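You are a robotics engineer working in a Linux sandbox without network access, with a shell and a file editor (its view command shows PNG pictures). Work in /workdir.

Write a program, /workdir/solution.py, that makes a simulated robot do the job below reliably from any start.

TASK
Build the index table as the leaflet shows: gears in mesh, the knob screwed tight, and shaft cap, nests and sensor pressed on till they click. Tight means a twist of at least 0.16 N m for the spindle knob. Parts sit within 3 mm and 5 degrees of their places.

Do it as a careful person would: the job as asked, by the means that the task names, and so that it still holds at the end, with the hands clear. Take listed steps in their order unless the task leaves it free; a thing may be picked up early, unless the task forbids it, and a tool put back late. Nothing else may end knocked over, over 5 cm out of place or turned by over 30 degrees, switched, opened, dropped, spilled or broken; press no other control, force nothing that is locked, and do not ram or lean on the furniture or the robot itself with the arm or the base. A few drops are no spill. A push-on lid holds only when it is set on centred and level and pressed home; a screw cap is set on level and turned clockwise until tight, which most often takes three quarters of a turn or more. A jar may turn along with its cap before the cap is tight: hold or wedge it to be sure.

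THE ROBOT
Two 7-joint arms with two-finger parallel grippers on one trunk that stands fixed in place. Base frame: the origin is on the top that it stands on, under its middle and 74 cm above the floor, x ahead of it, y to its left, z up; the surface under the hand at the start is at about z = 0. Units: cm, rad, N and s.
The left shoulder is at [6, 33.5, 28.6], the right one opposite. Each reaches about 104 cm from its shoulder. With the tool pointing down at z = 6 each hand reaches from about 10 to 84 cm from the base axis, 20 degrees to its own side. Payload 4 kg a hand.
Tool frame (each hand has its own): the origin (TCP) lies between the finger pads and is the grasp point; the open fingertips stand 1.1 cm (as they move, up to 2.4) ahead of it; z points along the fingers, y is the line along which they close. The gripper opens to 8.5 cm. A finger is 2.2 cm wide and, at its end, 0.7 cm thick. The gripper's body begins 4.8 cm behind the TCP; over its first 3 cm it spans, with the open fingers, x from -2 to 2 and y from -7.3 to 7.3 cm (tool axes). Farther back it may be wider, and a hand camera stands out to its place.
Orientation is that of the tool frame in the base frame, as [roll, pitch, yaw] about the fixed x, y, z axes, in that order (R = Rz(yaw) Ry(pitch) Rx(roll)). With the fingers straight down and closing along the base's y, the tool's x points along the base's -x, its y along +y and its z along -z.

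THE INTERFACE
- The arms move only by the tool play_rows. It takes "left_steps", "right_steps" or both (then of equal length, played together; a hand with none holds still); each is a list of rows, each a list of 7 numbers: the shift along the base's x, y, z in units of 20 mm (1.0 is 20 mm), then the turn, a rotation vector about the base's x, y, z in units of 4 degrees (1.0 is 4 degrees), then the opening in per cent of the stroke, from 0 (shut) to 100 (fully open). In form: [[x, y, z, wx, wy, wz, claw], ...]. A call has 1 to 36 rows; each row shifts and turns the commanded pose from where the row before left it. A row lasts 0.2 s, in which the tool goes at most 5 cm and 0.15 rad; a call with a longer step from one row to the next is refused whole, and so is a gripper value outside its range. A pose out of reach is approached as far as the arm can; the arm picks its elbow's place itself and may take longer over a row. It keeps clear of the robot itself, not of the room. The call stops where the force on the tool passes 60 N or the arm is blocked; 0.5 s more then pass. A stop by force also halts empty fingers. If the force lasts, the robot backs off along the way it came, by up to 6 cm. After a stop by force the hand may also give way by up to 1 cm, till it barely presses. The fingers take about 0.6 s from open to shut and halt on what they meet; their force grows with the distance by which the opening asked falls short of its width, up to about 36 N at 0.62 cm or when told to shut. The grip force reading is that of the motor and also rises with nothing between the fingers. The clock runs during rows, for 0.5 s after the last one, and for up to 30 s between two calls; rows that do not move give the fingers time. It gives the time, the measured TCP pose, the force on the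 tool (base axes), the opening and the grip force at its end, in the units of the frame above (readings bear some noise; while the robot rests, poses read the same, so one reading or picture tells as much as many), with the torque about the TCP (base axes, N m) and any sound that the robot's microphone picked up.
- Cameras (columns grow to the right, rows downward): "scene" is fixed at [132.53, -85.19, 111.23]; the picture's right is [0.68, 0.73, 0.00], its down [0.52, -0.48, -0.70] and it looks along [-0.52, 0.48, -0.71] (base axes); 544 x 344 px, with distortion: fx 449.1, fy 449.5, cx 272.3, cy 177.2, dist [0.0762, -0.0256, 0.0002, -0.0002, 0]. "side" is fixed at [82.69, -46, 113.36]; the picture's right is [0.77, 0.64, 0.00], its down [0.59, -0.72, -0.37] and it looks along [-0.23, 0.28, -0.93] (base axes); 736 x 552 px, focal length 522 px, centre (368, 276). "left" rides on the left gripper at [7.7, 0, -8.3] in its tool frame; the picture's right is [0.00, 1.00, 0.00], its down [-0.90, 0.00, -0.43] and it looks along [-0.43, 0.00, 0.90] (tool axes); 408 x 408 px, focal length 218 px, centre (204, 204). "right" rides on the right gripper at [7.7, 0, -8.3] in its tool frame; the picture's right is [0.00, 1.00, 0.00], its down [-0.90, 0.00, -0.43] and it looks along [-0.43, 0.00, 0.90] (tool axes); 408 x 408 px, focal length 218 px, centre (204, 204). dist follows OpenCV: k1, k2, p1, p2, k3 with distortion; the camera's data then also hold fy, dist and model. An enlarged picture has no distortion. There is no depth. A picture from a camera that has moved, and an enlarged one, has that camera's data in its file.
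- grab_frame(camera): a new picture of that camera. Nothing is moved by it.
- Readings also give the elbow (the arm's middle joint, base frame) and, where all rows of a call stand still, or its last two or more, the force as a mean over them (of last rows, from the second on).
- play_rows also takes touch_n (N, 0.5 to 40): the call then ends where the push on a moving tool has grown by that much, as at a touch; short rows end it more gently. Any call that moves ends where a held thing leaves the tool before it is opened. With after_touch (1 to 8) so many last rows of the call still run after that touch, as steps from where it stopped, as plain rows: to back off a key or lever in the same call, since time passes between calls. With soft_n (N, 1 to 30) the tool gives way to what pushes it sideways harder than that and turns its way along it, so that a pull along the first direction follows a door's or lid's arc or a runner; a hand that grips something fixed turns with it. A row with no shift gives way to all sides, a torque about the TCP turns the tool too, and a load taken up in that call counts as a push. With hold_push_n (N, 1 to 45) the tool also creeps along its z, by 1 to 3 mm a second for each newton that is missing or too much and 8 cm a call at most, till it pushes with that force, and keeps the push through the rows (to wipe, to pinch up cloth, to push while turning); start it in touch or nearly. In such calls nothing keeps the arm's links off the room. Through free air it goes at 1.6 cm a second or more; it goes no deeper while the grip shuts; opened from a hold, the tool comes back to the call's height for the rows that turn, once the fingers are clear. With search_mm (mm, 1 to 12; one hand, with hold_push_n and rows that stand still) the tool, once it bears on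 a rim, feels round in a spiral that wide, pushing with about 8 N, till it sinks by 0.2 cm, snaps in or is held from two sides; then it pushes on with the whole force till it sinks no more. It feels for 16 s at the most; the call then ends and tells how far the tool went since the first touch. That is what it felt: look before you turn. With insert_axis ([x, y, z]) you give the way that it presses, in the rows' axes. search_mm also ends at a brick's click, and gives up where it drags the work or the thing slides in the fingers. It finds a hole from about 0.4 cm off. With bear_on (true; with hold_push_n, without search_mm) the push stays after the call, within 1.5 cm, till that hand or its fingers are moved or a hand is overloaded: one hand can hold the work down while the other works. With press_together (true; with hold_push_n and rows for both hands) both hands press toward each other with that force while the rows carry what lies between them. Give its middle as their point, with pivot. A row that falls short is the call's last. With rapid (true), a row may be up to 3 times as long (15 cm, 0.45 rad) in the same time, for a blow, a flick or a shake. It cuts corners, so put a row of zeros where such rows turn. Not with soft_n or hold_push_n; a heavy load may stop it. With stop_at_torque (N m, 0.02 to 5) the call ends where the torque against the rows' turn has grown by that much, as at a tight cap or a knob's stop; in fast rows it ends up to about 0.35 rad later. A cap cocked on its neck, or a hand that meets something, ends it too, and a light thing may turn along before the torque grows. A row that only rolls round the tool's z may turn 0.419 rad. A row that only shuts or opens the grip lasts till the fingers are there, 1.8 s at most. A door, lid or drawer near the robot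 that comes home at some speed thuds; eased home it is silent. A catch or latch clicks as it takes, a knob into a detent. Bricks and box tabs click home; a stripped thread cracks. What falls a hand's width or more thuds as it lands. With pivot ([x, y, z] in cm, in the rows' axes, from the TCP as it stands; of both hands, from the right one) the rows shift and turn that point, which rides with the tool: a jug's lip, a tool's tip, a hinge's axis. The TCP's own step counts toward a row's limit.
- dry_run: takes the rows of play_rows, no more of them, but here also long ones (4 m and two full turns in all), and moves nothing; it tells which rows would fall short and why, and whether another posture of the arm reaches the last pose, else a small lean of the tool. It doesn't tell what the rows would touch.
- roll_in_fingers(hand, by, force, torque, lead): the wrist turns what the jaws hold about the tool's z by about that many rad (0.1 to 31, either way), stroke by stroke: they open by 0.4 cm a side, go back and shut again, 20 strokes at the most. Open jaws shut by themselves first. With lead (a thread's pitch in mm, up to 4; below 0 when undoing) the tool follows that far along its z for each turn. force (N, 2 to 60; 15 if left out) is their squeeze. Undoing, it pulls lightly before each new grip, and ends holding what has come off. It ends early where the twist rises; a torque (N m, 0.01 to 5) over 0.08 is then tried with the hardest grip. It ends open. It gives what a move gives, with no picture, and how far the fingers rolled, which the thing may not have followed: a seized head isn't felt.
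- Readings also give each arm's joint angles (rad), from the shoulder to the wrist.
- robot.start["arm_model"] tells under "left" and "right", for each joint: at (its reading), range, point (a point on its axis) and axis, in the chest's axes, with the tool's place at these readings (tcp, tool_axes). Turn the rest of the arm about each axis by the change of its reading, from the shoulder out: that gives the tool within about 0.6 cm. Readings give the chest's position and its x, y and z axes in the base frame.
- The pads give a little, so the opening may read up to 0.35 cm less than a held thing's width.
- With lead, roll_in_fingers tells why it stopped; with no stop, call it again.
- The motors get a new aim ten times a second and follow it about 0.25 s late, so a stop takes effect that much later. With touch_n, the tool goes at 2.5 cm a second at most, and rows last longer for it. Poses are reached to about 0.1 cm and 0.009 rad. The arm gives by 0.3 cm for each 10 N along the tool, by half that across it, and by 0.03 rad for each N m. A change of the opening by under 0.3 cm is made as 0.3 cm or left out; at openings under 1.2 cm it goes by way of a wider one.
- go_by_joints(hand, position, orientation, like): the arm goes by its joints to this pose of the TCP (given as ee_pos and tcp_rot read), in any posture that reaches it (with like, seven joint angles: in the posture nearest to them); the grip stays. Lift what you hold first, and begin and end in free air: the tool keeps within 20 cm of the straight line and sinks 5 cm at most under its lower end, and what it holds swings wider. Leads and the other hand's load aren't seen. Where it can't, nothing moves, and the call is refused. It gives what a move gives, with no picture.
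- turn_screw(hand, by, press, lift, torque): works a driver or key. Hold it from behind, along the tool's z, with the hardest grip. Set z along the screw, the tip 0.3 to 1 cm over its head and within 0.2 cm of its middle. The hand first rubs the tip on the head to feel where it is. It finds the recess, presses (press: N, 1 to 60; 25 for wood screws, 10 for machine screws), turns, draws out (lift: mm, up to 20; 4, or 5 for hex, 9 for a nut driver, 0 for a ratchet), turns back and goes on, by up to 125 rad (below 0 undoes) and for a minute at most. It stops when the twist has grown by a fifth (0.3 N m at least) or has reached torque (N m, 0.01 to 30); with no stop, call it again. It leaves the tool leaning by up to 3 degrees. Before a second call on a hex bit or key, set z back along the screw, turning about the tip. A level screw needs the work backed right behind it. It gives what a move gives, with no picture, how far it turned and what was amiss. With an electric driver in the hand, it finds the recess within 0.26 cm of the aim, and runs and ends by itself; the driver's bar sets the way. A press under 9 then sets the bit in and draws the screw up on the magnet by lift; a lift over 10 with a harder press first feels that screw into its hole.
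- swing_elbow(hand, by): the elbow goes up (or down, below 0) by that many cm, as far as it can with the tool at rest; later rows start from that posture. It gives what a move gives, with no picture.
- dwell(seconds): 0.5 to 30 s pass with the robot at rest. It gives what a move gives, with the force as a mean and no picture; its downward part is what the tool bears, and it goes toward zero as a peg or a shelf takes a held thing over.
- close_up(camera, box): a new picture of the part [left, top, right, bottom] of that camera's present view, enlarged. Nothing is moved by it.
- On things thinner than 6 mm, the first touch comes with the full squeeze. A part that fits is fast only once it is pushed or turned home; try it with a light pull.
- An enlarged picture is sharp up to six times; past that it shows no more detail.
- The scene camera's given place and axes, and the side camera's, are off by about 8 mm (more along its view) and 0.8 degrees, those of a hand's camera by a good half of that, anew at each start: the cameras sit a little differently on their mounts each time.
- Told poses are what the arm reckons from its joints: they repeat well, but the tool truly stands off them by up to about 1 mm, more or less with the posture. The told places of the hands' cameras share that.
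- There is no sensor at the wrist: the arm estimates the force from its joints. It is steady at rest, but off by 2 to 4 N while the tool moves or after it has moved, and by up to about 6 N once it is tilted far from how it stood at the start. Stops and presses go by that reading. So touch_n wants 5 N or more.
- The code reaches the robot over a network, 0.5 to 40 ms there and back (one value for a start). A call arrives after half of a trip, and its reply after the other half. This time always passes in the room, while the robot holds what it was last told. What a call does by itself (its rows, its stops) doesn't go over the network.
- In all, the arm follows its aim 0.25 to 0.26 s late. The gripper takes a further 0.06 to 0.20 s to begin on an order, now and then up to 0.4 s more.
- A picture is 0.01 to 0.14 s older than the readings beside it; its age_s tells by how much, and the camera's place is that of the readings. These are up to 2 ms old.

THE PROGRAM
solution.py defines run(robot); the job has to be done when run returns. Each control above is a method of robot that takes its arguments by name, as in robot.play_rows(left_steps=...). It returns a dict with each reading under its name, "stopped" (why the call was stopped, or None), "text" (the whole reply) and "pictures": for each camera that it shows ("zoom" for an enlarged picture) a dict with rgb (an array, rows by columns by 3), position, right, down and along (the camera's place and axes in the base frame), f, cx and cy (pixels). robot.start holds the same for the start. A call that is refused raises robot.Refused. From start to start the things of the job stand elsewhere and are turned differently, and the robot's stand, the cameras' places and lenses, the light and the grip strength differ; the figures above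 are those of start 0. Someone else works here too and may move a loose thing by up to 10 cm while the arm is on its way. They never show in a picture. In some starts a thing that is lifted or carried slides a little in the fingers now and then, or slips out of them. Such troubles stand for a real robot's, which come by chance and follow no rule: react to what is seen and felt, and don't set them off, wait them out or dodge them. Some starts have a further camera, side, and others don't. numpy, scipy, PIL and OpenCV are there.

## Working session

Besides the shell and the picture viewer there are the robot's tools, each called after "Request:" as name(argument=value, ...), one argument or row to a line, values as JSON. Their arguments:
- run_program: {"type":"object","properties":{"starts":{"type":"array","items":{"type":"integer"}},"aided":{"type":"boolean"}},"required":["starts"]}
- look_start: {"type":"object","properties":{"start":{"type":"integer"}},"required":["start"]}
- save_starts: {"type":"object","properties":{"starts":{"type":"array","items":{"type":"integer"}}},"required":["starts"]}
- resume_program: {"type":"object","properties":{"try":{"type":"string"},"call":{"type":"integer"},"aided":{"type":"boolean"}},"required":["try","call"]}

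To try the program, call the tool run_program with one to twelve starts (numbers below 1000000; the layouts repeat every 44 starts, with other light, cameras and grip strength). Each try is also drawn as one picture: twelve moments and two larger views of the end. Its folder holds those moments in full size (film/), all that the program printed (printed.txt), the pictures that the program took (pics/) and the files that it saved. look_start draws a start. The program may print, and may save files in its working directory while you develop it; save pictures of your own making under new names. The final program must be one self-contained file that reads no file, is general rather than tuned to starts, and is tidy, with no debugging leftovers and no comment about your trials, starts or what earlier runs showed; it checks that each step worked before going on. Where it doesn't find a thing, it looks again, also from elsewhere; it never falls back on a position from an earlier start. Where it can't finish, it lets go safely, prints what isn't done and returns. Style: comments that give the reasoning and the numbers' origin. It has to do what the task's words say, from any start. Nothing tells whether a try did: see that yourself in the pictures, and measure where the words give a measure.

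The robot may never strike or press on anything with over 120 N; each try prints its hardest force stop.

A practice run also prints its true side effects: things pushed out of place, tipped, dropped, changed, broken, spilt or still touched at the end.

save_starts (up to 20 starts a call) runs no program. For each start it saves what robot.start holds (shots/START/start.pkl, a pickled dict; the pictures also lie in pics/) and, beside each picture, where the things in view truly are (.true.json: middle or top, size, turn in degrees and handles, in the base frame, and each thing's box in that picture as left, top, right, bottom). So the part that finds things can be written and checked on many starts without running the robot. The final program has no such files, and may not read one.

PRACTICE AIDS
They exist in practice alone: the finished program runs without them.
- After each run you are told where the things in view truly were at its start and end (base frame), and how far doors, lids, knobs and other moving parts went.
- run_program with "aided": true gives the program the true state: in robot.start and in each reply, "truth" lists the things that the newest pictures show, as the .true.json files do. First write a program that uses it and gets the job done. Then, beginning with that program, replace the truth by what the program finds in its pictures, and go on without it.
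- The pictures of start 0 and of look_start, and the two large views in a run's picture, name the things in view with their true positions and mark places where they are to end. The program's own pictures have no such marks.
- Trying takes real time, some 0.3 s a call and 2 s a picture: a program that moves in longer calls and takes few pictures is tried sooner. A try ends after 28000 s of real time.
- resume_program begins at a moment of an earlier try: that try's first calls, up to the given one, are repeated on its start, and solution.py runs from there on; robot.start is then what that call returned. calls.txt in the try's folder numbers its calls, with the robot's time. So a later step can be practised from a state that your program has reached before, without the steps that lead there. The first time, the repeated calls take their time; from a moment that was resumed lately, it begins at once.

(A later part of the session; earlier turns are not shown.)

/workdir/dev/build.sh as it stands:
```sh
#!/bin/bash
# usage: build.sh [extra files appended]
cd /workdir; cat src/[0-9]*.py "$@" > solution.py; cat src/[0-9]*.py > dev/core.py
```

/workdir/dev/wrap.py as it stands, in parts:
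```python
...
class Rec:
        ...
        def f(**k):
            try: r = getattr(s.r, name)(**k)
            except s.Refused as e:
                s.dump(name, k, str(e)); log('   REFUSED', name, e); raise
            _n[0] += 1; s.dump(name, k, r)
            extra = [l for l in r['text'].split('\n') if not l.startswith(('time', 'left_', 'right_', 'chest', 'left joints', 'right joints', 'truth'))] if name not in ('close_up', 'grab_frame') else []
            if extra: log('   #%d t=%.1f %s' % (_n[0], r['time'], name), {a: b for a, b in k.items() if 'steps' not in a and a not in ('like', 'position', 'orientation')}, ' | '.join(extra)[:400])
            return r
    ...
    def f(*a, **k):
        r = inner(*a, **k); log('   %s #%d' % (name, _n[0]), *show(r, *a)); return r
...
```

```bash
cd /workdir; cat src/40_arm.py
```

```text
# ---------------------------------------------------------------- the bench and the arms

TALLEST = 5.2       # no loose part, seen or not, is taller
HOVER = 9.0         # the hand travels at least so far above where it takes a part
HAND_ROOM, LINK_ROOM = 2.5, 0.8     # kept free on the way; the balls round the links are generous already
SWIVEL = 2.3        # with the last joint turned further, the arm swings its elbow out to spare it
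GUARD = 0.9         # the robot's own guard keeps the hands this much farther off the arms' columns


class Bench:
    """What stands where."""

    def __init__(self, plate, leaflet):
        self.plate, self.leaflet, self.loose = plate, leaflet, []
        self.filled = []        # the seats that have their part
        self.turn = 0.0         # of the table, from the plate's axes
        self.wanted = None      # the kind that is next; only that is looked for lying any way up
        self.squeeze = 0.0      # by how much the hand may cut into the balls round it, which are up to 0.6 too wide

    @property
    def parts(self):
        return self.loose + [Part(seat.kind, self.plate * seat.pose(self.turn)) for seat in self.filled]

    def tops(self):
        """The flat tops that a part can fall on, each as its middle and the radius that it lies within."""
        wide = [(part.pose(part.kind.body[0][1] * UP), part.kind.radius) for part in self.parts if not part.kind.hidden]
        return wide + [(self.plate((*PLATE_CORNERS.mean(0), PLATE_TOP)), 13.0)]

    def missing(self, kinds):
        known = [part.kind for part in self.parts]
        return any(known.count(kind) < kind.count for kind in kinds)

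    def loose_of(self, kind):
        return [part for part in self.loose if part.kind is kind]

    def forget(self, part):
        self.loose = [other for other in self.loose if other is not part]

    def solids(self):
        return [placed_solid(s, self.plate) for s in PLATE_SOLIDS + WALLS] + [placed_solid(LEAFLET_SOLID, self.leaflet)]

    def distance(self, points, gripped=None):
        """From the points to the nearest thing on the bench, or to a wall. What of a gripped part
        and of the post in it fits between the fingers doesn't count."""
        posts = [(*self.plate((x, y, 0))[:2], radius, top) for x, y, radius, top in PLATE_POSTS]
        posts = np.array(posts + [post for part in self.parts for post in part.posts()])
        if gripped:
            wide = posts[:, 2] > gripped.kind.width / 2 + 0.15
            posts = posts[(wide & (not gripped.tilt)) | (norm(posts[:, :2] - gripped.middle[:2]) > 0.5)]
        aside = norm(points[..., None, :2] - posts[:, :2]) - posts[:, 2]
        above = points[..., 2:] - posts[:, 3]
        nearest = np.hypot(np.maximum(aside, 0), np.maximum(above, 0)).min(-1)
        for solid in self.solids():
            nearest = np.minimum(nearest, (points @ solid[:, :3].T - solid[:, 3]).max(-1))
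        return nearest

    def inset(self, points):
        """How far the points lie inside the bench's outline."""
        local = self.plate.inverse()(points)[..., :2]
        return np.minimum(local - BENCH_LOW, BENCH_HIGH - local).min(-1)


def between(balls, others):
    """The least distance of each ball from the other balls."""
    centres = balls[..., :3]
    squared = (centres ** 2).sum(-1)[..., None] - 2 * centres @ others[:, :3].T + (others[:, :3] ** 2).sum(-1)
    return (np.sqrt(np.maximum(squared, 0)) - balls[..., 3:] - others[:, 3]).min(-1)


@dataclass
class Stand:
    """A tool pose to work at, and the step from it back into free air."""
    pose: Pose
    rise: np.ndarray

    def backed(self, share=1.0):
        return self.pose.moved(share * self.rise)


class Link:
    """The robot's controls, and the newest readings that they gave."""

    def __init__(self, robot):
        self.robot, self.now, self.snaps = robot, robot.start, 0

    def call(self, control, **arguments):
        try:
            self.now = {**self.now, **getattr(self.robot, control)(**arguments)}
        except self.robot.Refused as refusal:
            raise Refusal(f"{control} was refused: {refusal}") from None
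        self.snaps += bool(re.search("heard:.*(snap|click)", self.now["text"]))
        if "out of reach" in self.now["text"]:
            self.now["stopped"] = self.now["stopped"] or "out of reach"
        return self.now


class Arm:
    def __init__(self, link, side):
        self.link, self.side, self.chain = link, side, Chain(link.now, side)
        self.bench = self.other = None
        self.aim, self.opening = self.pose, FULL_GAP        # as last ordered
        self.held = None                # a part, with its pose in the tool's frame
        self.mount = np.zeros(6)        # the correction of the camera's told place
        self.plate = None               # the plate as this arm measured it
        self.bench_tint = self.rest = None
        self.stand = None               # where it is at work, if not in free air
        self.failures = []              # tool poses at which it was stopped or got nowhere

    def reading(self, name):
        return np.array(self.link.now[f"{self.side}_{name}"], float)

    @property
    def pose(self):
        return Pose(self.reading("ee_pos"), Rotation.from_euler("xyz", self.reading("tcp_rot")).as_matrix())

    @property
    def joints(self):
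        return self.reading("joint angles")

    @property
    def gap(self):
        return float(self.reading("finger_gap"))

    def holds(self):
        """The pads give by up to 0.35, so a held part reads that much narrower at most."""
        return -0.6 < self.gap - self.held.kind.width < 0.4

    def in_tool(self):
        return np.vstack([hand_balls(self.gap)] + ([self.held.balls()] if self.held else []))

    def balls(self):
        return self.chain.balls(self.joints, self.in_tool())[0]

    def balls_at_rest(self):
        if self.rest is None:
            return self.balls()[:COLUMN]
        return self.chain.balls(self.chain.inverse(self.rest.at, self.rest.axes)[0], hand_balls(FULL_GAP)[:12])[0]

    # -------- what is in reach

    def clearance(self, joints, in_tool, floor, gripped=None, other=None):
        """For each set of joints the least room round the hand, and that round the arm's links.
        Unless its balls are given, the other arm is taken to be at rest."""
        other = self.other.balls_at_rest() if other is None else other
        others, rooms = np.vstack([TRUNK, other[:COLUMN] + (0, 0, 0, GUARD), other[COLUMN:]]), []
        for batch in np.array_split(joints, len(joints) // 100 + 1):
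            balls = self.chain.balls(batch, in_tool)
            room = np.minimum(self.bench.distance(balls[..., :3], gripped), balls[..., 2] - floor) - balls[..., 3]
            room = np.minimum(room, between(balls, others) - 0.5)
            own = between(balls[:, FOREARM:], balls[0, :COLUMN - 1]) - 0.5 - GUARD
            room[:, FOREARM:] = np.minimum(room[:, FOREARM:], own)
            rooms.append(np.c_[room[:, WRIST:].min(1), room[:, COLUMN:WRIST].min(1)])
        return np.vstack(rooms)

    def rate(self, places, axes, rises, gaps, gripped=None):
        """How good it is to work at each of these tool poses, coming straight from its rise, with
        the fingers at any of the gaps: the room, less a cost for strained joints and for an earlier
        failure there; -inf if it can't, or has failed there twice."""
        places, axes, rises = np.broadcast_arrays(*(np.reshape(each, (-1, 3, width))
                                                    for each, width in ((places, 1), (axes, 3), (rises, 1))))
        failed = np.zeros(len(places))
        for pose in self.failures:
            failed += (norm(places[..., 0] - pose.at) < 2) & ((axes * pose.axes).sum((1, 2)) > 1 + 2 * np.cos(0.4))
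        worth, live = np.full(len(places), -np.inf), np.flatnonzero(failed < 2)
        hand = np.vstack([hand_balls(gap) for gap in gaps])
        room, strain = np.full(len(places), 2.5), np.zeros(len(places))
        for share in (0, 1, 0.15, 0.4, 0.7) if rises.any() else (0,):
            if not len(live):
                return worth
            joints, fine = self.chain.inverse((places + share * rises)[live, :, 0], axes[live])
            fine &= np.abs(joints[:, 6]) < SWIVEL
            live, joints = live[fine], joints[fine]
            if len(live):
                # The fingertips may go down to the bench; all else keeps off it.
                free = self.clearance(joints, hand, -2.0, gripped)
                low = (self.chain.balls(joints, hand_balls(gaps[-1])[:12]) @ (0, 0, 1, -1))[:, COLUMN:].min(1)
                room[live] = np.minimum(room[live], free.min(1))
                # Strained are a straight elbow, a joint near its end, and an arm swung round behind the trunk.
                tight = np.maximum([0.7 - joints[:, 3], 0.4 - self.chain.slack(joints), np.abs(joints[:, 0]) - 1.9], 0).sum(0)
                strain[live] = np.maximum(strain[live], 3 * tight + 0.1 * joints[:, 6] ** 2)
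                live = live[(free + self.bench.squeeze > (0.1, LINK_ROOM)).all(1) & (low > 0.3)]
        worth[live] = (room - strain - 2 * failed)[live]
        return worth

    # -------- moving

    def play(self, poses, **options):
        """One row to each pose; gives why the move was stopped, if it was. Rows count from the
        ordered pose, so that is kept track of; where the tool gave way or stopped, it is read."""
        rows, last = [], self.aim
        for pose in poses:
            turn = Rotation.from_matrix(pose.axes @ last.axes.T).as_rotvec()
            rows.append([*map(float, (pose.at - last.at) / 2), *map(float, np.degrees(turn) / 4),
                         float(100 * self.opening / FULL_GAP)])
            last = pose
        stopped = self.link.call("play_rows", **{f"{self.side}_steps": rows}, **options)["stopped"]
        self.aim = self.pose if stopped or "hold_push_n" in options else last
        return stopped

    def line(self, goal, step=3.0, **options):
        shift, turn = goal.at - self.aim.at, Rotation.from_matrix(goal.axes @ self.aim.axes.T).as_rotvec()
        count = min(int(max(norm(shift) / step, norm(turn) / 0.13)) + 1, 36)
        return self.play([self.aim.moved(shift * k / count, turn * k / count) for k in range(1, count + 1)], **options)

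    def set_gap(self, gap):
        self.opening = min(gap, FULL_GAP)
        self.play([self.aim])

    def sweep(self, a, b):
        """Postures along the straight way between two, so close that no ball can skip a thing."""
        return np.linspace(a, b, int(np.abs(b - a) @ (25, 25, 15, 20, 10, 10, 4)) + 2)

    def route(self, goal):
        """Postures that lead to the goal with room all round: straight, or else through a web of
        random postures whose legs are tested only when the shortest way wants them."""
        ends, random = np.array([self.joints, goal]), np.random.default_rng(0)
        room = partial(self.clearance, in_tool=self.in_tool(), floor=TALLEST, other=self.other.balls())
        at_ends = room(ends) - 0.3

        def clear(joints):
            """An end may be cramped; the room asked for grows with the way from it."""
            away = np.abs(joints[:, None] - ends)[..., :6].max(-1, keepdims=True)
            return (room(joints) > np.minimum((at_ends + growth * away).min(1), (HAND_ROOM, LINK_ROOM))).all(1)

        for count, growth in ((0, 6), (150, 6), (400, 3), (900, 0)):
            nodes = np.vstack([ends, self.waypoints(ends, count, random)])
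            nodes = nodes[clear(nodes)]
            free = lru_cache(None)(lambda a, b: clear(self.sweep(nodes[a], nodes[b])).all())
            if free(0, 1):
                return [goal]
            # Long legs cost extra, as they are seldom free; starting and stopping costs as much as 0.3 rad.
            moves = np.abs(nodes[:, None] - nodes)[..., :6].max(-1)
            cost = 0.3 + moves + 0.5 * moves ** 2
            for _ in range(count):
                before, way = dijkstra(cost, indices=1, return_predecessors=True)[1], [0]
                while before[way[-1]] >= 0:
                    way.append(before[way[-1]])
                if way[-1] != 1:
                    break
                blocked = next((leg for leg in zip(way, way[1:]) if not free(*leg)), None)
                if not blocked:
                    short = [0]
                    while short[-1] != 1:
                        short.append(next(k for k in way[::-1] if free(short[-1], k)))
                    return nodes[short[1:]]
                cost[blocked] = cost[blocked[::-1]] = np.inf
        raise Cramped(f"the {self.side} arm finds no free way")

    def waypoints(self, ends, count, random):
        """Random postures near or between the ends, and folded ones with the fingers down, which
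        pass over the leaflet and stay off the walls."""
        nodes = ends[0] + np.clip(random.uniform(-0.5, 1.5, (count, 1)), 0, 1) * (ends[1] - ends[0])
        nodes += random.uniform(0.1, 0.7, (count, 1)) * random.normal(size=(count, 7)) * (0.8, 0.7, 0, 0.8, 0.3, 0.6, 0.3)
        folded = nodes[::2]
        folded[:, 1], folded[:, 3] = random.uniform((-0.6, 0.8), (0.6, 2.3), (len(folded), 2)).T
        folded[:, 4], folded[:, 5] = 0.3 * folded[:, 4], np.pi - folded[:, 1] - folded[:, 3]
        usable = (self.chain.slack(nodes) > 0.15) & (nodes[:, 3] > 0.5) & (np.abs(nodes[:, 6]) < SWIVEL)
        usable &= np.abs(nodes[:, 5]) > 0.4     # it isn't to halt with two of the wrist's axes in line
        return nodes[usable] * (1, 1, 0, 1, 1, 1, 1)

    def swing(self, joints, splits=2):
        """Straight to a posture. The robot refuses a wide arc, but takes it in halves."""
        place, axes = (values[0] for values in self.chain.forward(joints))
        try:
            stopped = self.link.call("go_by_joints", hand=self.side, position=place.tolist(), like=joints.tolist(),
                                     orientation=Rotation.from_matrix(axes).as_euler("xyz").tolist())["stopped"]
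        except Refusal:
            if not splits:
                raise
            self.swing((self.joints + joints) / 2, splits - 1)
            return self.swing(joints, splits - 1)
        self.aim = self.pose
        if stopped:
            raise Trouble(f"the {self.side} arm was stopped on its way: {stopped}")

    def travel(self, goal):
        """To a tool pose in free air. It goes by joints, since rows let the elbow wander."""
        joints, fine = self.chain.inverse(goal.at, goal.axes)
        if not fine[0]:
            raise Cramped(f"the {self.side} arm can't reach there")
        for posture in self.route(joints[0]):
            self.swing(posture)

    def approach(self, stand):
        try:
            self.travel(stand.backed())
        except Cramped:
            self.failures += [stand.pose] * 2
            raise
        self.stand = stand

    def fail(self, trouble):
        """Gives up at this stand, which makes others more likely to be chosen."""
        self.failures.append(self.stand.pose)
        raise Trouble(trouble)

    def back_out(self):
        """Back into free air, in the line along which it came."""
        if self.stand:
            rise = self.stand.rise
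            if self.line(self.aim.moved(rise * (self.stand.backed().at[2] - self.aim.at[2]) / rise[2]), 2.0):
                raise Trouble(f"the {self.side} hand was stopped on its way up")
            self.stand = None

    def choose_rest(self):
        """Folded up beside its own column, where it is least in the other arm's way."""
        headings, heights = grid(span(2.6, 0.2), (24, 38, 46)).T
        places = self.chain.shoulder * (1, 1, 0) + np.c_[30 * np.cos(headings), 30 * np.sin(headings), heights]
        axes = fingers_down(headings + np.pi)
        joints, fine = self.chain.inverse(places, axes)
        lack = np.maximum((HAND_ROOM + 1, LINK_ROOM) - self.clearance(joints, hand_balls(FULL_GAP), TALLEST), 0)
        outward = np.sign(self.chain.shoulder[1]) * 1.2
        best = np.argmin(np.where(fine, np.abs(headings - outward) + 0.01 * heights + 10 * lack.sum(1), np.inf))
        self.rest = Pose(places[best], axes[best])

    def park(self):
        if norm(self.pose.at - self.rest.at) > 2:
            self.travel(self.rest)

    # -------- looking

    def camera(self, pose=None):
        return (pose or self.pose) * CAMERA

    def view(self, picture):
        hidden = [TRUNK + (0, 0, 0, 0.5), self.other.balls() + (0, 0, 0, 0.5),
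                  self.chain.balls(self.joints, hand_balls(self.gap))[0]]
        return View(picture, self.mount, np.vstack(hidden), self.bench.solids(), self.bench_tint)

    def look(self):
        return self.view(self.link.call("grab_frame", camera=self.side)["pictures"][self.side])

    def zoom(self, point, radius):
        """An enlarged picture of what lies within the radius of a point."""
        wide = self.link.robot.start["pictures"][self.side]
        size, local = len(wide["rgb"]), self.camera().inverse()(point)
        depth = max(local[2], 1.0)
        half = np.clip(wide["f"] * radius / depth, size / 12, size / 2)     # sharp up to six times
        middle = np.clip(local[:2] / depth * wide["f"] + (wide["cx"], wide["cy"]), half, size - half)
        corners = [int(round(value)) for value in (*(middle - half), *(middle + half))]
        return self.view(self.link.call("close_up", camera=self.side, box=corners)["pictures"]["zoom"])
```

```bash
cd /workdir; cat src/50_look.py
```

```text
# ---------------------------------------------------------------- measuring and searching

def calibration_stands(arm):
    """Three poses over the spindle, as far turned from each other as can be, and one a step aside."""
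    plate = arm.bench.plate
    toward = (arm.chain.shoulder - plate.at) * (1, 1, 0)
    toward /= norm(toward)
    headings = np.arctan2(toward[1], toward[0]) + span(2.2, 0.1)
    stands = []
    for back in (0, 4, 8, 12, 16):
        place = plate.at + back * toward + 18 * UP
        free = headings[arm.rate(place, fingers_down(headings), 0 * UP, [FULL_GAP]) > -1]
        if len(free) and np.ptp(free) > 2:
            stands = [Pose(place, fingers_down(heading)) for heading in free[[0, len(free) // 2, -1]]]
            break
    if not stands:
        raise Trouble(f"the {arm.side} hand can't get over the plate")
    stands.sort(key=lambda pose: arm.chain.inverse(pose.at, pose.axes)[0][0, 6] * -arm.joints[6])
    steps = 9 * ring(1, 0)[:, 0] + 4 * UP
    worth = arm.rate(stands[-1].at + steps, stands[-1].axes, 0 * UP, [FULL_GAP]) + 0.02 * steps @ stands[-1].axes[:, 0]
    return stands + [stands[-1].moved(steps[worth.argmax()])] * int(worth.max() > -np.inf)


def calibrate(arm):
    """Measures the plate and the camera's mount together. Turning the hand about its own axis
    moves the mount's error round the plate, which stays."""
    plate = arm.bench.plate
    sightings = []

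    def misfit(values):
        errors = []
        for view, points, pixels in sightings:
            view.mount(values[:6])
            errors.append((view.pixel(arm.bench.plate.moved(values[6:9], values[9:])(points)) - pixels).ravel())
        # A camera sits within about 0.4 and 0.008 of its told place, the bench within 0.1 of level 0.
        return np.r_[np.concatenate(errors), 2 * values / (0.4, 0.4, 0.4, 0.008, 0.008, 0.008, 3, 3, 0.05, 0.002, 0.002, 0.1)]

    def sight(view, wire, pose):
        if view.support(wire, pose) > SURE:
            placed = placed_wire(wire, pose)
            shown = view.shown(placed)
            sightings.append((view, wire[shown, 0], view.pixel(placed[shown, 0])))
            return True
        return False

    good = 0
    for stand in calibration_stands(arm):
        arm.travel(stand)
        view = arm.zoom(plate((1.5, 0, PLATE_TOP)), 15)
        view.solids = []        # the plate's rough place must not hide its true edges
        pose = match_plate(view, plate)
        if not sight(view, PLATE_WIRE, pose):
            continue
        view = arm.zoom(pose(SPINDLE_TOP * UP), 2.5)
        wire = np.vstack([SPINDLE_WIRE, flanks(0.595, 8.0, 10.3, pose.inverse()(view.pose.at))])
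        pose = view.search(wire, [pose], 0.4, 0.02)
        good += sight(view, wire, view.refine(wire, pose, (0.1, 0.1, *[FIXED] * 4)))
        fit = least_squares(misfit, np.zeros(12), x_scale="jac")
        arm.mount, plate = fit.x[:6], arm.bench.plate.moved(fit.x[6:9], fit.x[9:])
    if good < 3:
        raise Trouble(f"the {arm.side} camera doesn't make out the plate")
    arm.plate = plate


def open_bench(view, bench):
    """The pixels in which bare bench or a new part is to be expected."""
    known = [part.balls() for part in bench.parts]
    spindle = [[*bench.plate((0, 0, z)), 1.0] for z in range(3, 13)]
    solids = [solid + (0, 0, 0, 0.5) for solid in bench.solids()]
    pixels = grid(*map(np.arange, view.size[::-1]))[:, ::-1]
    on_bench = bench.inset(view.ground(pixels, 0)).reshape(view.size[::-1]) > 1
    return on_bench & view.open_pixels(0, np.vstack([view.balls, spindle, *known]) + (0, 0, 0, 0.35), solids)


def blobs(view, clear):
    """Coloured patches among the clear pixels, the widest first: colour, pixel, width in cm."""
    found, block = [], np.ones((3, 3))
    for colour in dict.fromkeys(kind.colour for kind in KINDS):
        # Closing joins up a ring's glints, opening drops the fringes along other things' edges.
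        mask = cv2.morphologyEx((view.coloured(colour) & clear).astype(np.uint8), cv2.MORPH_CLOSE, block)
        _, _, stats, centres = cv2.connectedComponentsWithStats(cv2.morphologyEx(mask, cv2.MORPH_OPEN, block))
        for (left, top, wide, high, area), centre in zip(stats[1:], centres[1:]):
            scale = view.scale(view.ground(centre, 1.0))
            if area > max(0.8 * scale ** 2, 0.2 * max(wide, high) ** 2):    # the cap covers 2.5 square cm
                found.append((colour, np.array([left + wide / 2, top + high / 2]) - 0.5, max(wide, high) / scale))
    return sorted(found, key=lambda blob: -blob[2])


def stands_free(view, part):
    """Whether bench or shadow shows all round a part. Seen edge on, a fallen part is a mere
    oblong, which the corners of the robot's feet and of the leaflet would fit as well."""
    halo = Pose(part.middle, view.pose.axes)(ring(part.kind.reach + 0.3, 0)[:, 0])
    bare = view.coloured("bench") | (view.smooth.max(-1) < DARK)
    return (view.sample(bare, halo) & view.sees(halo)).mean() > 0.7


def identify(arm, view, colour, pixel, width):
    """The part that a blob of a wide picture shows, from an enlarged one; None if none fits."""
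    kinds = [kind for kind in KINDS if kind.colour == colour and 0.9 * kind.radius < width < 4 * kind.radius + 3]
    if not kinds:
        return None
    close = arm.zoom(view.ground(pixel, 1.0), 1.2 * max(kind.radius + kind.height / 2 for kind in kinds) + 1)

    def match(kind, level, yaw=0.0, tilt=0.0):
        guess = Part(kind, kind.resting(view.ground(pixel, level) * (1, 1, 0), yaw, tilt))
        part, fit = match_part(close, guess, 1.0 + 0.3 * kind.radius + 0.3 * kind.height * bool(tilt))
        return part, fit * (not tilt or stands_free(close, part))

    fits, kind = [match(kind, 0.8 * kind.body[0][1]) for kind in kinds], arm.bench.wanted
    if kind in kinds and kind.hidden and max(fit for _, fit in fits) < SURE + 0.2:
        fits += [match(kind, 0.8 * kind.height, 0.0, UPSIDE_DOWN)]
        fits += [match(kind, kind.radius, k * np.pi / 3, ON_SIDE) for k in range(6)]
    part, fit = max(fits, key=lambda each: each[1])
    return part if fit > SURE else None


def take_stock(arm):
    """Brings the list of loose parts up to date with a wide picture, which it gives back."""
    view, bench = arm.look(), arm.bench
    clear = open_bench(view, bench)
    if clear.mean() > 0.05:
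        view.balance(clear)
        arm.bench_tint = view.bench_tint
    for part in bench.loose:
        if view.sees(part.face()).all() and view.sample(view.coloured("bench"), part.face()).mean() > 0.7:
            bench.forget(part)
    for colour, pixel, width in blobs(view, open_bench(view, bench)):
        spot = view.ground(pixel, 1.0)
        if any(norm((spot - part.middle)[:2]) < part.kind.radius for part in bench.loose):
            continue
        part = identify(arm, view, colour, pixel, width)
        if part:
            bench.loose = [p for p in bench.loose if norm(p.spot - part.spot) > p.kind.radius] + [part]
    return view


def search_top(arm, middle, radius):
    """Looks for the wanted part on a flat top. Grey on grey makes no blob, so its wire is tried
    wherever there is room for it; a grey oblong would fit the plate's own corners too well."""
    bench, kind = arm.bench, arm.bench.wanted
    view = arm.zoom(middle, radius + 1)
    shifts = grid(span(radius, 0.2), span(radius, 0.2), [0.0])
    shifts = shifts[np.abs(bench.distance(middle + shifts + 0.8 * kind.radius * UP) - 0.8 * kind.radius) < 0.03]
    shifts = shifts[view.sees(middle + shifts + UP)]
    view.balls, fits = view.balls[:0], []
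    ways = [(k * kind.period / 3, 0.0) for k in range(3 if kind.period else 1)] + [(0.0, UPSIDE_DOWN)]
    for yaw, tilt in ways + [(k * np.pi / 6, ON_SIDE) for k in range(12 * (kind.colour != "grey"))]:
        guess = Part(kind, kind.resting(middle, yaw, tilt))
        coloured = shifts[view.sample(view.coloured(kind.colour), guess.face() + shifts[:, None]).mean(1) > 0.4]
        if len(coloured):
            part, fit = match_part(view, Part(kind, view.scan(guess.wire, [guess.pose], coloured, 0.2)), 0.3)
            fits.append((fit - 0.1 * bool(tilt), part))
    fit, part = max(fits, key=lambda each: each[0], default=(0.0, None))
    if fit > SURE - 0.15:
        part, fit = match_part(arm.zoom(part.middle, kind.reach + 1), part, 0.3)
        if fit > SURE + 0.05:
            bench.loose.append(part)


def visible(camera, points, balls, solids):
    """Which points a hand camera shows well: off the picture's rim, near and not too flat."""
    local, rays = camera.inverse()(points), points - camera.at
    good = (np.abs(local[:, :2]).max(1) < 0.85 * local[:, 2]) & (norm(rays) < 62) & (-rays[:, 2] > 0.6 * norm(rays))
    good[good] = in_sight(camera.at, points[good], balls, solids)
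    return good


def best_lookout(arm, cells, worth, random):
    """Among random poses the one from which the arm's camera shows the most of the cells' worth."""
    count, bench = 250, arm.bench
    target = cells[random.choice(len(cells), count, p=worth / worth.sum())]
    places = target + random.normal(size=(count, 3)) * (14, 14, 0) + random.uniform(20, 40, (count, 1)) * UP
    toward = arm.chain.shoulder - places
    headings = np.arctan2(toward[:, 1], toward[:, 0]) + random.uniform(-1.5, 1.5, count)
    axes = fingers_down(headings, random.uniform(-0.9, 0.3, count))
    joints, fine = arm.chain.inverse(places, axes)
    fine &= (arm.clearance(joints, arm.in_tool(), TALLEST) > (HAND_ROOM + 1, LINK_ROOM)).all(1)
    fine &= np.abs(joints[:, 6]) < SWIVEL
    fixed, solids, best = np.vstack([TRUNK, arm.other.balls_at_rest()]), bench.solids(), (0.0, None)
    for k in np.flatnonzero(fine):
        pose = Pose(places[k], axes[k])
        balls = np.vstack([fixed, arm.chain.balls(joints[k], hand_balls(arm.gap))[0]]) + (0, 0, 0, 1)
        gain = worth[visible(arm.camera(pose), cells, balls, solids)].sum()
        gain /= 4 + np.abs(joints[k] - arm.joints).max()
        if gain > best[0]:
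            best = (gain, pose)
    return best
```

```bash
cd /workdir; sed -n 1,260p src/60_job.py
```

```text
# ---------------------------------------------------------------- the job

OPEN_BY = 1.1                   # the gap beyond a part's width; hand and part are each known to 0.15
PAD = 1.1                       # half a finger's width
CARRY = SPINDLE_TOP + 4.5       # the height of a part's foot over the plate
BEARING_DROP = 2.0              # the palm would meet the spindle, so the bearing slides the last bit
SEATED = 0.3                    # a part that is caught on its post stands at least 0.7 too high
PUSH_FITS = (CAP, NEST, SENSOR)
LEANS = sorted(np.arange(-7, 6) * 0.16, key=abs)    # beyond these the camera or the wrist meets the bench
SQUARE = 0.035                  # with the table turned by no more, the nests are within 0.2 of their places
TRIES = 16                      # a part that lies upside down and far off takes five


def gaps(kind):
    return [kind.width, kind.width + OPEN_BY]


def tips_back(part, lean):
    """Whether a fallen part, taken with this lean, can be put down a quarter turn further."""
    return bool(part.tilt) and min(LEANS) <= lean - np.sign(lean) * ON_SIDE <= max(LEANS) and lean != 0


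def grasps(part, lean=0.0, count=48):
    """Tool poses that take a part by its sides, low down, for headings all round; a leaning pad
    takes it by its lowest corner. On the small gear they put two teeth on each pad. On a fallen
    part the pads stay within its foot and its side, so that it can be set down on either."""
    kind, dip, level = part.kind, PAD * np.sin(lean), PAD * np.cos(lean)
    if part.tilt == ON_SIDE:
        headings = part.pose.yaw + np.pi * (lean > 0) + np.array([0] if tips_back(part, lean) else [0, np.pi])
        axes = fingers_down(headings, lean)
        tips = part.pose((kind.floor + 0.2 + level) * UP) - min(level, kind.radius - 0.2 - abs(dip)) * UP
    else:
        count = SMALL_TEETH if kind is SMALL_GEAR else count
        axes = fingers_down(part.pose.yaw + 2 * np.pi * np.arange(count) / count, lean)
        ahead = np.sign(lean) * min(abs(dip), kind.radius - 0.2 - level) if tips_back(part, lean) else dip
        tips = part.spot + ahead * np.cross(axes[:, :, 1], UP) + (kind.floor + 0.25 + abs(dip)) * UP
    return tips - tip_ahead(kind.width) * axes[:, :, 2], axes


def best_stand(arm, part, lean=0.0, slant=0.0, count=48):
    """The best of these grasps and its worth. The hand comes from above, and slant from behind."""
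    places, axes = grasps(part, lean, count)
    rises = HOVER * UP - slant * np.cross(axes[:, :, 1], UP)
    worth = arm.rate(places, axes, rises, gaps(part.kind), part)
    best = worth.argmax()
    return worth[best], Stand(Pose(places[best], axes[best]), rises[best])


class Job:
    def __init__(self, robot):
        self.link = Link(robot)
        self.arms = left, right = [Arm(self.link, side) for side in ("left", "right")]
        left.other, right.other = right, left
        self.random = np.random.default_rng(0)
        self.bench = self.active = None
        self.lost_at = None     # where a part last went missing
        self.touched = False    # whether the machine may have changed since the last look at it

    def use(self, arm):
        """Only one arm works at a time; the other waits out of its way."""
        if arm is not self.active:
            arm.other.park()
            self.active = arm
        return arm

    def find_bench(self):
        """True fits score over 1.0 for the plate and 0.6 for the leaflet, of 2 at the most. For
        other views the hands rise and turn on the spot, which is safe wherever things stand."""
        pictures, views = self.link.now["pictures"], []
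        for spare in (0.15, 0.15, 0.1, 0.0, -0.15):
            balls = np.vstack([TRUNK] + [arm.balls() for arm in self.arms])
            views += [View(picture, balls=balls + (0, 0, 0, 0.4 if name in ("left", "right") else 1.0))
                      for name, picture in pictures.items()]
            plate, plate_fit = find_plate(views)
            leaflet, leaflet_fit = find_leaflet(views, plate)
            if plate_fit > 1.0 + spare and leaflet_fit > 0.6 + spare:
                break
            for arm in self.arms:
                arm.line(arm.aim.moved(4 * UP))
                arm.line(arm.aim.moved(0 * UP, -0.7 * np.sign(self.link.robot.start[f"{arm.side}_joint angles"][6]) * arm.aim.axes[:, 2]))
            pictures = {name: self.link.call("grab_frame", camera=name)["pictures"][name] for name in pictures}
        else:
            raise Missing("the base plate and the leaflet can't be found")
        self.bench, self.lost_at = Bench(plate, leaflet), plate.at
        for arm in self.arms:
            arm.bench = self.bench
        for arm in self.arms:
            arm.choose_rest()

    def calibrate(self):
        """An arm that fails in this can still fetch parts for the other."""
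        for arm in 2 * sorted(self.arms, key=lambda arm: norm(arm.pose.at - self.bench.plate.at)):
            try:
                if not arm.plate:
                    calibrate(self.use(arm))
                    self.bench.plate = Pose.flat(*arm.plate.at[:2], 0, arm.plate.yaw)
            except Trouble as trouble:
                report(trouble)
        if not any(arm.plate for arm in self.arms):
            raise Missing("neither hand camera makes out the base plate")

    def search(self, kinds):
        """Looks over the bench, place by place, till no part of these kinds is missing. A single
        one may have fallen, so the tops of the machine and of the wide parts are searched as well."""
        bench = self.bench
        tops = bench.tops() if len(kinds) == 1 and kinds[0].hidden else []
        cells = bench.plate(grid(*(np.arange(low + 2, high, 3.0) for low, high in zip(BENCH_LOW, BENCH_HIGH)), [1.0]))
        cells = np.vstack([cells[bench.distance(cells) > 1]]
                          + [middle + ring(0.6 * radius, 1.0)[::6, 0] for middle, radius in tops])
        # Parts lie within reach of the work; one that was moved or has fallen is seldom over 15 from there.
        worth = np.exp(-(norm(cells - bench.plate.at) / 45) ** 2)
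        worth += 10 * (len(kinds) == 1) * np.exp(-(norm((cells - self.lost_at)[:, :2]) / 15) ** 2)
        for _ in range(14):
            if not bench.missing(kinds):
                return
            view = take_stock(self.active)
            for middle, radius in tops:
                if bench.missing(kinds) and visible(view.pose, middle[None] + UP, TRUNK, view.solids)[0]:
                    search_top(self.active, middle, radius)
            if not bench.missing(kinds):
                return
            # A cell counts as seen if a part on it would show whole; a second look is still worth a little.
            around = [visible(view.pose, cells + step, view.balls, view.solids) for step in ring(2.0, 0)[::12, 0]]
            worth[np.all(around, 0)] *= 0.03
            choices = [(*best_lookout(arm, cells, worth, self.random), arm) for arm in self.arms]
            _, pose, arm = max(choices, key=lambda choice: choice[0] * (1.5 if choice[2] is self.active else 1))
            try:
                if pose:
                    self.use(arm).travel(pose)
            except Trouble as trouble:
                report(trouble)

    def overlooks(self):
        """Brings a calibrated hand to one view of the machine after another."""
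        arm = self.active if self.active.plate else self.active.other
        if arm is self.active and norm((arm.pose.at - arm.plate.at)[:2]) < 13:
            yield arm
        for stand in calibration_stands(arm):
            self.use(arm).travel(stand)
            yield arm

    def survey(self, seat=None):
        """Measures the table's turn. Gives the seat's part if it shows on its post from any side."""
        bench, known = self.bench, GEAR_SEAT not in self.bench.filled
        for arm in self.overlooks():
            if not known:
                turn, fit = match_table(arm.zoom(arm.plate(7 * UP), 8.5), arm.plate, bench.filled)
                known = fit > SURE
                bench.turn = turn if known else bench.turn
            if known and not seat:
                break
            if known:
                guess = Part(seat.kind, arm.plate * seat.pose(bench.turn))
                part, fit = match_seated(arm.zoom(guess.middle + 0.5 * UP, seat.kind.reach + 1.5), guess)
                if fit > SURE:
                    return part
        return None

    # -------- choosing

    def seat_ratings(self, seat):
        """The least lean with which an arm gets to the seat, and for each such arm how well it can
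        set the part on with each of the grasps. The knob is rolled about the fingers, so they can't lean."""
        kind = seat.kind
        for lean in LEANS[:1 if kind is KNOB else 5]:
            ratings = {}
            for arm in (arm for arm in self.arms if arm.plate):
                part = Part(kind, arm.plate * seat.pose(self.bench.turn).moved(BEARING_DROP * (kind is BEARING) * UP))
                worth = arm.rate(*grasps(part, lean), (CARRY - part.pose.at[2]) * UP, gaps(kind), part)
                if worth.max() > -np.inf:
                    ratings[arm] = worth
            if ratings:
                return lean, ratings
        raise Cramped(f"no arm reaches the place of the {kind.name}")

    def direct_plan(self, kind, lean, ratings):
        """The best arm, upright part, grasp and turn of the part at its seat."""
        best = (-np.inf, None)
        for (arm, at_seat), part in product(ratings.items(), self.bench.loose_of(kind)):
            if part.tilt:
                continue
            places, axes = grasps(part, lean)
            taking = arm.rate(places, axes, HOVER * UP, gaps(kind), part)
            turns = 2 * np.pi * np.arange(len(axes)) / len(axes)
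            fits = np.abs(wrap(turns[:, None] - turns, kind.period or turns[1])) < 0.01
            worth = np.where(fits, taking[:, None] + at_seat, -np.inf) + (arm is self.active)
            i, j = np.unravel_index(worth.argmax(), worth.shape)
            if worth[i, j] > best[0]:
                best = (worth[i, j], (arm, part, Stand(Pose(places[i], axes[i]), HOVER * UP), turns[j] - turns[i]))
        return best[1]

    def free_spot(self, arm, held, lean, takers):
        """A stand that puts a held part down with this lean: near the hand, with room for the fingers
        all round, and where one of the takers can take it straight from above, or tip it back."""
        bench, kind = self.bench, held.kind
        spots = bench.plate(grid(*(np.arange(low, high, 3.0) for low, high in zip(BENCH_LOW, BENCH_HIGH)), [0.0]))
        room = np.minimum(bench.distance(spots), bench.inset(spots)) - max(kind.radius + 1.5, kind.reach + 1, 5)
        for pose in arm.failures:
            room[norm(spots - pose.at) < 12] = 0
        feet = np.array([np.zeros(2)] + [each.chain.shoulder[:2] for each in self.arms])
        away = norm(spots[:, None, :2] - feet)
        reach = away[:, [1 + self.arms.index(taker) for taker in takers]]
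        usable = (room > 0) & (away.min(1) > 12 + kind.radius) & ((reach > 28) & (reach < 64)).any(1)
        cost = 0.03 * norm(spots - arm.pose.at) + 0.02 * norm(spots - bench.plate.at) - 0.4 * np.minimum(room, 4)
        axes = fingers_down(np.arange(12) * np.pi / 6, lean)
        under = np.array([Part(kind, Pose(0 * UP, each) * held.pose).spot for each in axes])
        for k in sorted(np.flatnonzero(usable), key=cost.__getitem__)[:150]:
            worth = arm.rate(spots[k] - under, axes, HOVER * UP, gaps(kind))
            stand = Stand(Pose((spots[k] - under)[worth.argmax()], axes[worth.argmax()]), HOVER * UP)
            part = Part(kind, stand.pose * held.pose)
            onward = product(self.arms, (0.8, -0.8)) if part.tilt else product(takers, [0.0])
            if worth.max() > 0 and any(best_stand(taker, part, lean, count=6)[0] > 0 for taker, lean in onward):
                return stand
        return None

    def moving_plan(self, kind, takers):
        """An arm, part, grasp and free spot that bring a part of this kind within the takers' reach,
        or else within the easy reach of the arm itself. A fallen part is tipped back by a quarter
        turn if that can be done where it lies. Coming at a slant gets under the trunk's clamp."""
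        def plan(arm, part, grasp, lean, takers):
            held = Part(kind, grasp.pose.inverse() * part.pose)
            spot = self.free_spot(arm, held, lean - np.sign(lean) * ON_SIDE * tips_back(part, lean), takers)
            return spot and (arm, part, grasp, spot)

        options = []
        for slant, lean, arm, part in product((0, 7, -7), LEANS, self.arms, self.bench.loose_of(kind)):
            worth, grasp = best_stand(arm, part, lean, slant)
            good = worth > 1.5 and (not part.tilt or tips_back(part, lean)) and plan(arm, part, grasp, lean, takers)
            if good:
                return good
            if worth > -np.inf:
                options.append((worth - 0.7 * abs(lean) + 4 * tips_back(part, lean), arm, part, grasp, lean))
        options.sort(key=lambda option: -option[0])
        for (_, arm, part, grasp, lean), own in product(options[:6], (False, True)):
            good = plan(arm, part, grasp, lean, [arm] if own else takers)
            if good:
                return good
        raise Cramped(f"no arm can take the {kind.name}")

    # -------- handling

    def take(self, arm, part, grasp):
        """Looks at the part once more from above it, since it may have been moved, and picks it up."""
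        kind, held, self.lost_at = part.kind, grasp.pose.inverse() * part.pose, part.spot
        self.use(arm).set_gap(kind.width + OPEN_BY)
        arm.approach(grasp)
        take_stock(arm)
        seen, fit = match_part(arm.zoom(part.middle, kind.radius + kind.height / 2 + 1), part, 0.8)
        if fit < SURE - (0.15 if part.tilt else 0.05) or part not in self.bench.loose:
            self.bench.forget(part)
            raise Trouble(f"the {kind.name} isn't where it was")
        period = 2 * np.pi if part.tilt == ON_SIDE else kind.period * (not part.tilt)
        turned = wrap(seen.pose.yaw - part.pose.yaw, period) if period else 0.0
        part.pose = kind.resting(seen.spot, part.pose.yaw + turned, part.tilt)
        grasp.pose = part.pose * held.inverse()
        if abs(turned) > 0.1 or arm.rate(grasp.pose.at, grasp.pose.axes, grasp.rise, gaps(kind), part)[0] == -np.inf:
            raise Trouble(f"the {kind.name} has to be taken another way")
        if arm.line(grasp.pose, 0.5, touch_n=10):
            arm.fail(f"the hand was stopped at the {kind.name}")
        self.bench.forget(part)
```

```bash
cd /workdir; sed -n 260,510p src/60_job.py
```

```text
        self.bench.forget(part)
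        arm.set_gap(0)
        arm.held = Part(kind, arm.pose.inverse() * part.pose)
        arm.held.pose.at[1] = 0         # the fingers centre it
        if not arm.holds():
            arm.fail(f"the fingers didn't get the {kind.name}")
        arm.back_out()

    def let_go(self, arm):
        kind, arm.held = arm.held.kind, None
        arm.set_gap(kind.width + OPEN_BY)
        arm.back_out()

    def put_down(self, arm, spot):
        """It may have slid by 1 in the fingers, so the bench is felt for."""
        arm.approach(spot)
        if not arm.line(spot.backed(0.25), 0.5, touch_n=10):
            arm.line(spot.backed(-0.03), 0.25, touch_n=6)
        part = Part(arm.held.kind, arm.pose * arm.held.pose)
        if not arm.holds() or part.spot[2] > 1.5:
            arm.fail(f"the {part.kind.name} didn't get down to the bench")
        self.bench.loose.append(Part(part.kind, part.kind.resting(part.spot * (1, 1, 0), part.pose.yaw, part.tilt)))
        self.let_go(arm)

    def check_hold(self, arm):
        """Measures how the part sits in the fingers: it may have slid or tipped on the way."""
        kind = arm.held.kind
        pose, fit = match_held(arm.zoom(arm.pose(arm.held.middle), kind.radius + kind.height / 2 + 0.7), arm.pose, arm.held)
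        if fit < SURE - 0.1:        # the hand's shadow lies on it
            arm.fail(f"the {kind.name} can't be made out in the fingers")
        tipped, arm.held.pose = np.arccos(min(pose.axes[:, 2] @ arm.held.pose.axes[:, 2], 1)), pose
        # The knob is rolled about the tool's own axis, so it has to be on that.
        if tipped > 0.12 or kind is KNOB and norm(pose(np.outer((0, kind.height), UP))[:, :2]).max() > 0.2:
            raise Trouble(f"the {kind.name} sits askew in the fingers")

    def find_peg(self, arm, place):
        """A nest's place as its peg stands now: the table turns under a light push."""
        guesses = [arm.plate * Pose.flat(0, 0, 0, turn) * arm.plate.inverse() * place for turn in span(0.2, 0.01)]
        view = arm.zoom(place.at, 2.5)
        pose = view.refine(peg_wire, view.search(peg_wire, guesses, 0.16, 0.04), (0.1, 0.1, *[FIXED] * 4))
        if view.support(peg_wire, pose) < SURE - 0.1:
            arm.fail("the nest's peg can't be made out")
        return pose.at

    def press_home(self, arm):
        """Push fits take up to 24 N, and their click tells that they are home. Then the push is eased off."""
        for force in (16, 26, 36, 2):
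            if force == 2 or not self.link.snaps:
                arm.play([arm.aim] * 8, hold_push_n=force, insert_axis=[0, 0, -1])
        return self.link.snaps > 0

    def screw_tight(self, arm):
        """0.25 N m leaves a margin over the 0.16 asked for, as the robot only estimates the twist.
        The thread has a lead of 1.25 mm and takes six turns; a call lasts for two of them. A knob
        that binds within three turns, or never does, sits askew and is screwed off again."""
        def roll(by, **options):
            reply = self.link.call("roll_in_fingers", hand=arm.side, by=by, force=30, lead=1.25 * np.sign(by), **options)
            arm.aim = arm.pose
            return abs(reply["fingers rolled"]), reply["stopped"] or ""

        rolled, stopped = 0.0, ""
        while rolled < 70 and not stopped:
            more, stopped = roll(20, torque=0.25)
            rolled += max(more, 1)
        if rolled > 19 and "torque asked for" in stopped:
            return True
        for _ in range(6):
            roll(-20)
            if arm.holds():
                return False
        raise Trouble("the knob doesn't come off again")

    def set_on(self, arm, seat, turn):
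        """Lowers the held part on to its post, turned so much from its seat, and brings it home."""
        kind, lowest = seat.kind, BEARING_DROP * (seat.kind is BEARING)
        place = arm.plate * seat.pose(self.bench.turn) * Pose.flat(0, 0, 0, turn)
        post = seat.post_top - seat.home.at[2]

        def tool(height):
            return goal.moved(height * UP) * arm.held.pose.inverse()

        def height():
            return (place.inverse() * arm.pose * arm.held.pose).at[2]

        # If teeth meet teeth, or the square its socket's rim, it is tried a little to either side.
        for twist in np.array([0, 1, -1]) * {SMALL_GEAR: SMALL_GEAR.period / 4, DISC: 0.04}.get(kind, 0):
            goal = place * Pose.flat(0, 0, 0, twist)
            arm.back_out()
            arm.approach(Stand(tool(lowest), (CARRY - seat.home.at[2] - lowest) * UP))
            self.link.snaps = 0
            if kind is NEST:
                goal.at = self.find_peg(arm, place)
            if arm.line(tool(post + 2), 0.5, touch_n=12):
                arm.fail(f"the {kind.name} was stopped above its place")
            self.check_hold(arm)
            if arm.rate(tool(lowest + 0.1).at, tool(0).axes, 0 * UP, gaps(kind), Part(kind, goal))[0] == -np.inf:
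                raise Trouble(f"the {kind.name} can't be set on as it is held")
            arm.line(tool(post + 0.5), 0.7)
            arm.line(tool(lowest or -0.3), 0.25, touch_n=7)
            # The knob's thread takes 0.8 above its seat; higher up it stands on the spindle's tip.
            if arm.holds() and not self.link.snaps and height() > lowest + (1.0 if kind is KNOB else SEATED):
                arm.play([arm.aim] * 3, hold_push_n=10, search_mm=3, insert_axis=[0, 0, -1])
            if not arm.holds():
                raise Trouble(f"the {kind.name} slipped out")
            if kind in PUSH_FITS:
                home = self.press_home(arm)
            elif kind is KNOB:
                home = height() < 1.1 and self.screw_tight(arm)
            else:
                home = height() < lowest + SEATED
            if home:
                self.bench.filled.append(seat)
                return self.let_go(arm)
        arm.fail(f"the {kind.name} doesn't go home")

    # -------- the steps

    def confirm(self, seat):
        """Whether the part is seen to be in its place. One that slipped on to its post may be; but
        a click or a tight thread has to have been felt, or else the part is taken up again."""
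        bench, kind = self.bench, seat.kind
        felt = seat in bench.filled
        part = self.survey(seat if felt or bench.missing([kind]) else None)
        home = part and (felt if kind in (*PUSH_FITS, KNOB) else part.pose.at[2] < seat.home.at[2] + 1.5 * SEATED)
        bench.filled = [other for other in bench.filled if other is not seat] + [seat] * bool(home)
        if part and not home:
            bench.loose.append(part)
        self.touched = False
        return bool(home)

    def fit(self, seat):
        """One attempt at a step, which may only get its part nearer. Gives whether the step is done."""
        kind = self.bench.wanted = seat.kind
        if self.touched and self.confirm(seat):
            return True
        self.search([kind])
        if not self.bench.loose_of(kind):
            self.touched = True
            raise Missing(f"the {kind.name} can't be found")
        lean, ratings = self.seat_ratings(seat)
        plan = self.direct_plan(kind, lean, ratings)
        if not plan:
            arm, part, grasp, spot = self.moving_plan(kind, list(ratings))
            self.take(arm, part, grasp)
            self.put_down(arm, spot)
            return False
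        arm, part, grasp, turn = plan
        self.take(arm, part, grasp)
        self.touched = True
        self.set_on(arm, seat, turn)
        return self.confirm(seat)

    def straighten(self):
        """The table turns freely, and pressing the nests on turns it a little. With a nest as its
        handle it is set square to the plate as in the leaflet, by 0.3 at a time. Gives whether it was."""
        bench, best = self.bench, (-np.inf,)
        self.survey()
        off = np.clip(wrap(bench.turn, np.pi / 2), -0.3, 0.3)
        if abs(off) < SQUARE:
            return True
        for arm, seat in product((arm for arm in self.arms if arm.plate), NEST_SEATS):
            nest = Part(NEST, arm.plate * seat.pose(bench.turn))
            back = arm.plate * Pose.flat(0, 0, 0, -off) * arm.plate.inverse()
            places, axes = grasps(nest, count=24)
            places += 0.4 * UP      # the fingertips pass over the sensor
            worth = (arm.rate(places, axes, HOVER * UP, gaps(NEST), nest) + (arm is self.active)
                     + arm.rate(back(places), back.axes @ axes, HOVER * UP, gaps(NEST), nest))
            if worth.max() > best[0]:
                best = (worth.max(), arm, Pose(places[worth.argmax()], axes[worth.argmax()]), back)
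        if len(best) == 1:
            raise Cramped("no hand gets at a nest to turn the table")
        _, arm, grasp, back = best
        self.use(arm).set_gap(NEST.width + OPEN_BY)
        arm.approach(Stand(grasp, HOVER * UP))
        if arm.line(grasp, 0.5, touch_n=10):
            arm.fail("the hand was stopped at the nest")
        goal = back * arm.pose
        arm.set_gap(0)
        # The arm lags by up to 0.2 in so short a move; a second one makes that up.
        if not arm.line(back * grasp, 0.2, touch_n=20):
            arm.line(arm.aim.moved((goal.at - arm.pose.at) * (1, 1, 0)))
        arm.set_gap(NEST.width + OPEN_BY)
        arm.back_out()
        return False

    def recover(self):
        """Backs the hand out of what it was doing, and leaves what it holds on the bench."""
        arm = self.active
        if arm.held:
            self.link.call("dwell", seconds=0.5)        # fingers that have lost their part need time to shut
        if arm.held and not arm.holds():
            kind, arm.held, self.lost_at = arm.held.kind, None, arm.pose.at
            arm.set_gap(kind.width + OPEN_BY)
        arm.back_out()
        if arm.held:
            # The lean with which it stands upright, or else lies level.
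            x, _, z = arm.held.pose.axes[:, 2]
            leans = [lean for lean in wrap(np.arctan2(-x, -z) + ON_SIDE * np.array([0, 1, -1, 2])) if -1.2 < lean < 0.9]
            spot = self.free_spot(arm, arm.held, leans[0], [arm]) or self.free_spot(arm, arm.held, leans[0], self.arms)
            if not spot:
                raise Cramped(f"there is no free spot for the {arm.held.kind.name}")
            self.put_down(arm, spot)

    def leave(self):
        self.active.park()
        return True

    def persist(self, attempt):
        """Makes attempts till one says that it is done; gives whether one did."""
        searches = self.bench.squeeze = 0
        for _ in range(TRIES):
            try:
                self.recover()
                if attempt():
                    return True
            except Trouble as trouble:
                report(trouble)
                searches += isinstance(trouble, Missing)
                self.bench.squeeze = min(self.bench.squeeze + 0.3 * isinstance(trouble, Cramped), 0.9)
            if searches == 2:
                break
        return False

    def build(self):
        """Gives what isn't done. Each step rests on those before it, so none is skipped."""
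        seats, undone = list(SEATS), []
        try:
            self.find_bench()
            self.calibrate()
            self.search(KINDS)
            while seats and self.persist(partial(self.fit, seats[0])):
                seats.pop(0)
        except Trouble as trouble:
            report(trouble)
        if not seats and not self.persist(self.straighten):
            undone.append("setting the table square")
        if self.active and not self.persist(self.leave):
            undone.append("getting the hands clear")
        return [f"fitting the {seat.kind.name}" for seat in seats] + undone


def run(robot):
    undone = Job(robot).build()
    print("Not done: " + ", ".join(undone) + "." if undone else "The index table is built.")
```

```bash
cd /workdir; cat > dev/undef.py <<'EOF'
import ast, builtins, sys, symtable
src = open(sys.argv[1]).read()
top = symtable.symtable(src, 'x', 'exec')
defined = {s.get_name() for s in top.get_symbols() if s.is_assigned() or s.is_imported() or s.is_namespace()} | set(dir(builtins))
used = set()
def walk(t):
    for s in t.get_symbols():
        if s.is_referenced() and (s.is_global() or t is top):
            used.add(s.get_name())
            if s.get_name() not in defined: print('UNDEFINED', s.get_name(), 'in', t.get_name())
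        if t is not top and t.get_type() == 'function' and s.is_local() and not s.is_referenced() and not s.is_parameter() and s.get_name() != '_':
            if not any(s.get_name() in [x.get_name() for x in c.get_symbols()] for c in t.get_children()): print('unused local', s.get_name(), 'in', t.get_name())
    for c in t.get_children(): walk(c)
walk(top)
print('unused globals', sorted(n for n in defined - set(dir(builtins)) - used))
tree = ast.parse(src)
attrs = {n.attr for n in ast.walk(tree) if isinstance(n, ast.Attribute) and isinstance(n.ctx, ast.Load)}
print('unused methods', [f.name for c in ast.walk(tree) if isinstance(c, ast.ClassDef) for f in c.body if isinstance(f, ast.FunctionDef) and f.name not in attrs and not f.name.startswith('__')])
print('long', [i + 1 for i, l in enumerate(src.split('\n')) if len(l) > 120])
EOF
dev/build.sh dev/wrap.py; python dev/undef.py dev/core.py; cat dev/sum.py
```

```text
unused local middle in flanks
unused local half in flanks
unused local tooth in teeth
unused local lit in __init__
unused local spot in match_fallen
unused local search in match_held
unused local coarse in match_held
unused local spread in match_held
unused local rolls in search
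unused local balls in find_bench
unused globals ['run']
unused methods []
long [343, 983, 1057, 1183, 1416, 1623, 1652]
"""sum.py RUNDIR... : the unusual lines of each try's dev.txt"""
import sys,re,os
for d in sys.argv[1:]:
    print('==',os.path.basename(d.rstrip('/')), open(d+'/printed.txt').read().replace('\n',' | ')[:200] if os.path.exists(d+'/printed.txt') else '')
    step='';last=None;n=0
    for l in open(d+'/dev.txt'):
        l=l.rstrip()
        if l.startswith('STEP'): step=l[5:]; continue
        if 'blob' in l or 'nearer' in l or 'changed by as much' in l and 'heard' not in l: continue
        if re.search(r'heard: snap$|torque asked for$|home True|down ',l): continue
        if 'hold #' in l:
            v=[float(x) for x in re.findall(r'-?\d+\.\d*',l.split('[',1)[1])]
            if max(map(abs,v[:3]))<.25 and max(map(abs,v[3:6]))<1.5: continue
        if 'inspect' in l and 'None' not in l:
            v=[float(x) for x in re.findall(r'-?\d+\.\d*',l.split('[',1)[1])]
            if max(map(abs,v[:3]))<.22: continue
        if 'fingers rolled' in l and 'stopped' not in l: continue
        l=re.sub(r"\{.*?\}",'',l); l=re.sub(r'\s+',' ',l)
        print('  [%s]%s'%(step.replace('position ','').replace('spindle ',''),l[:int(os.environ.get('W',170))]))
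```

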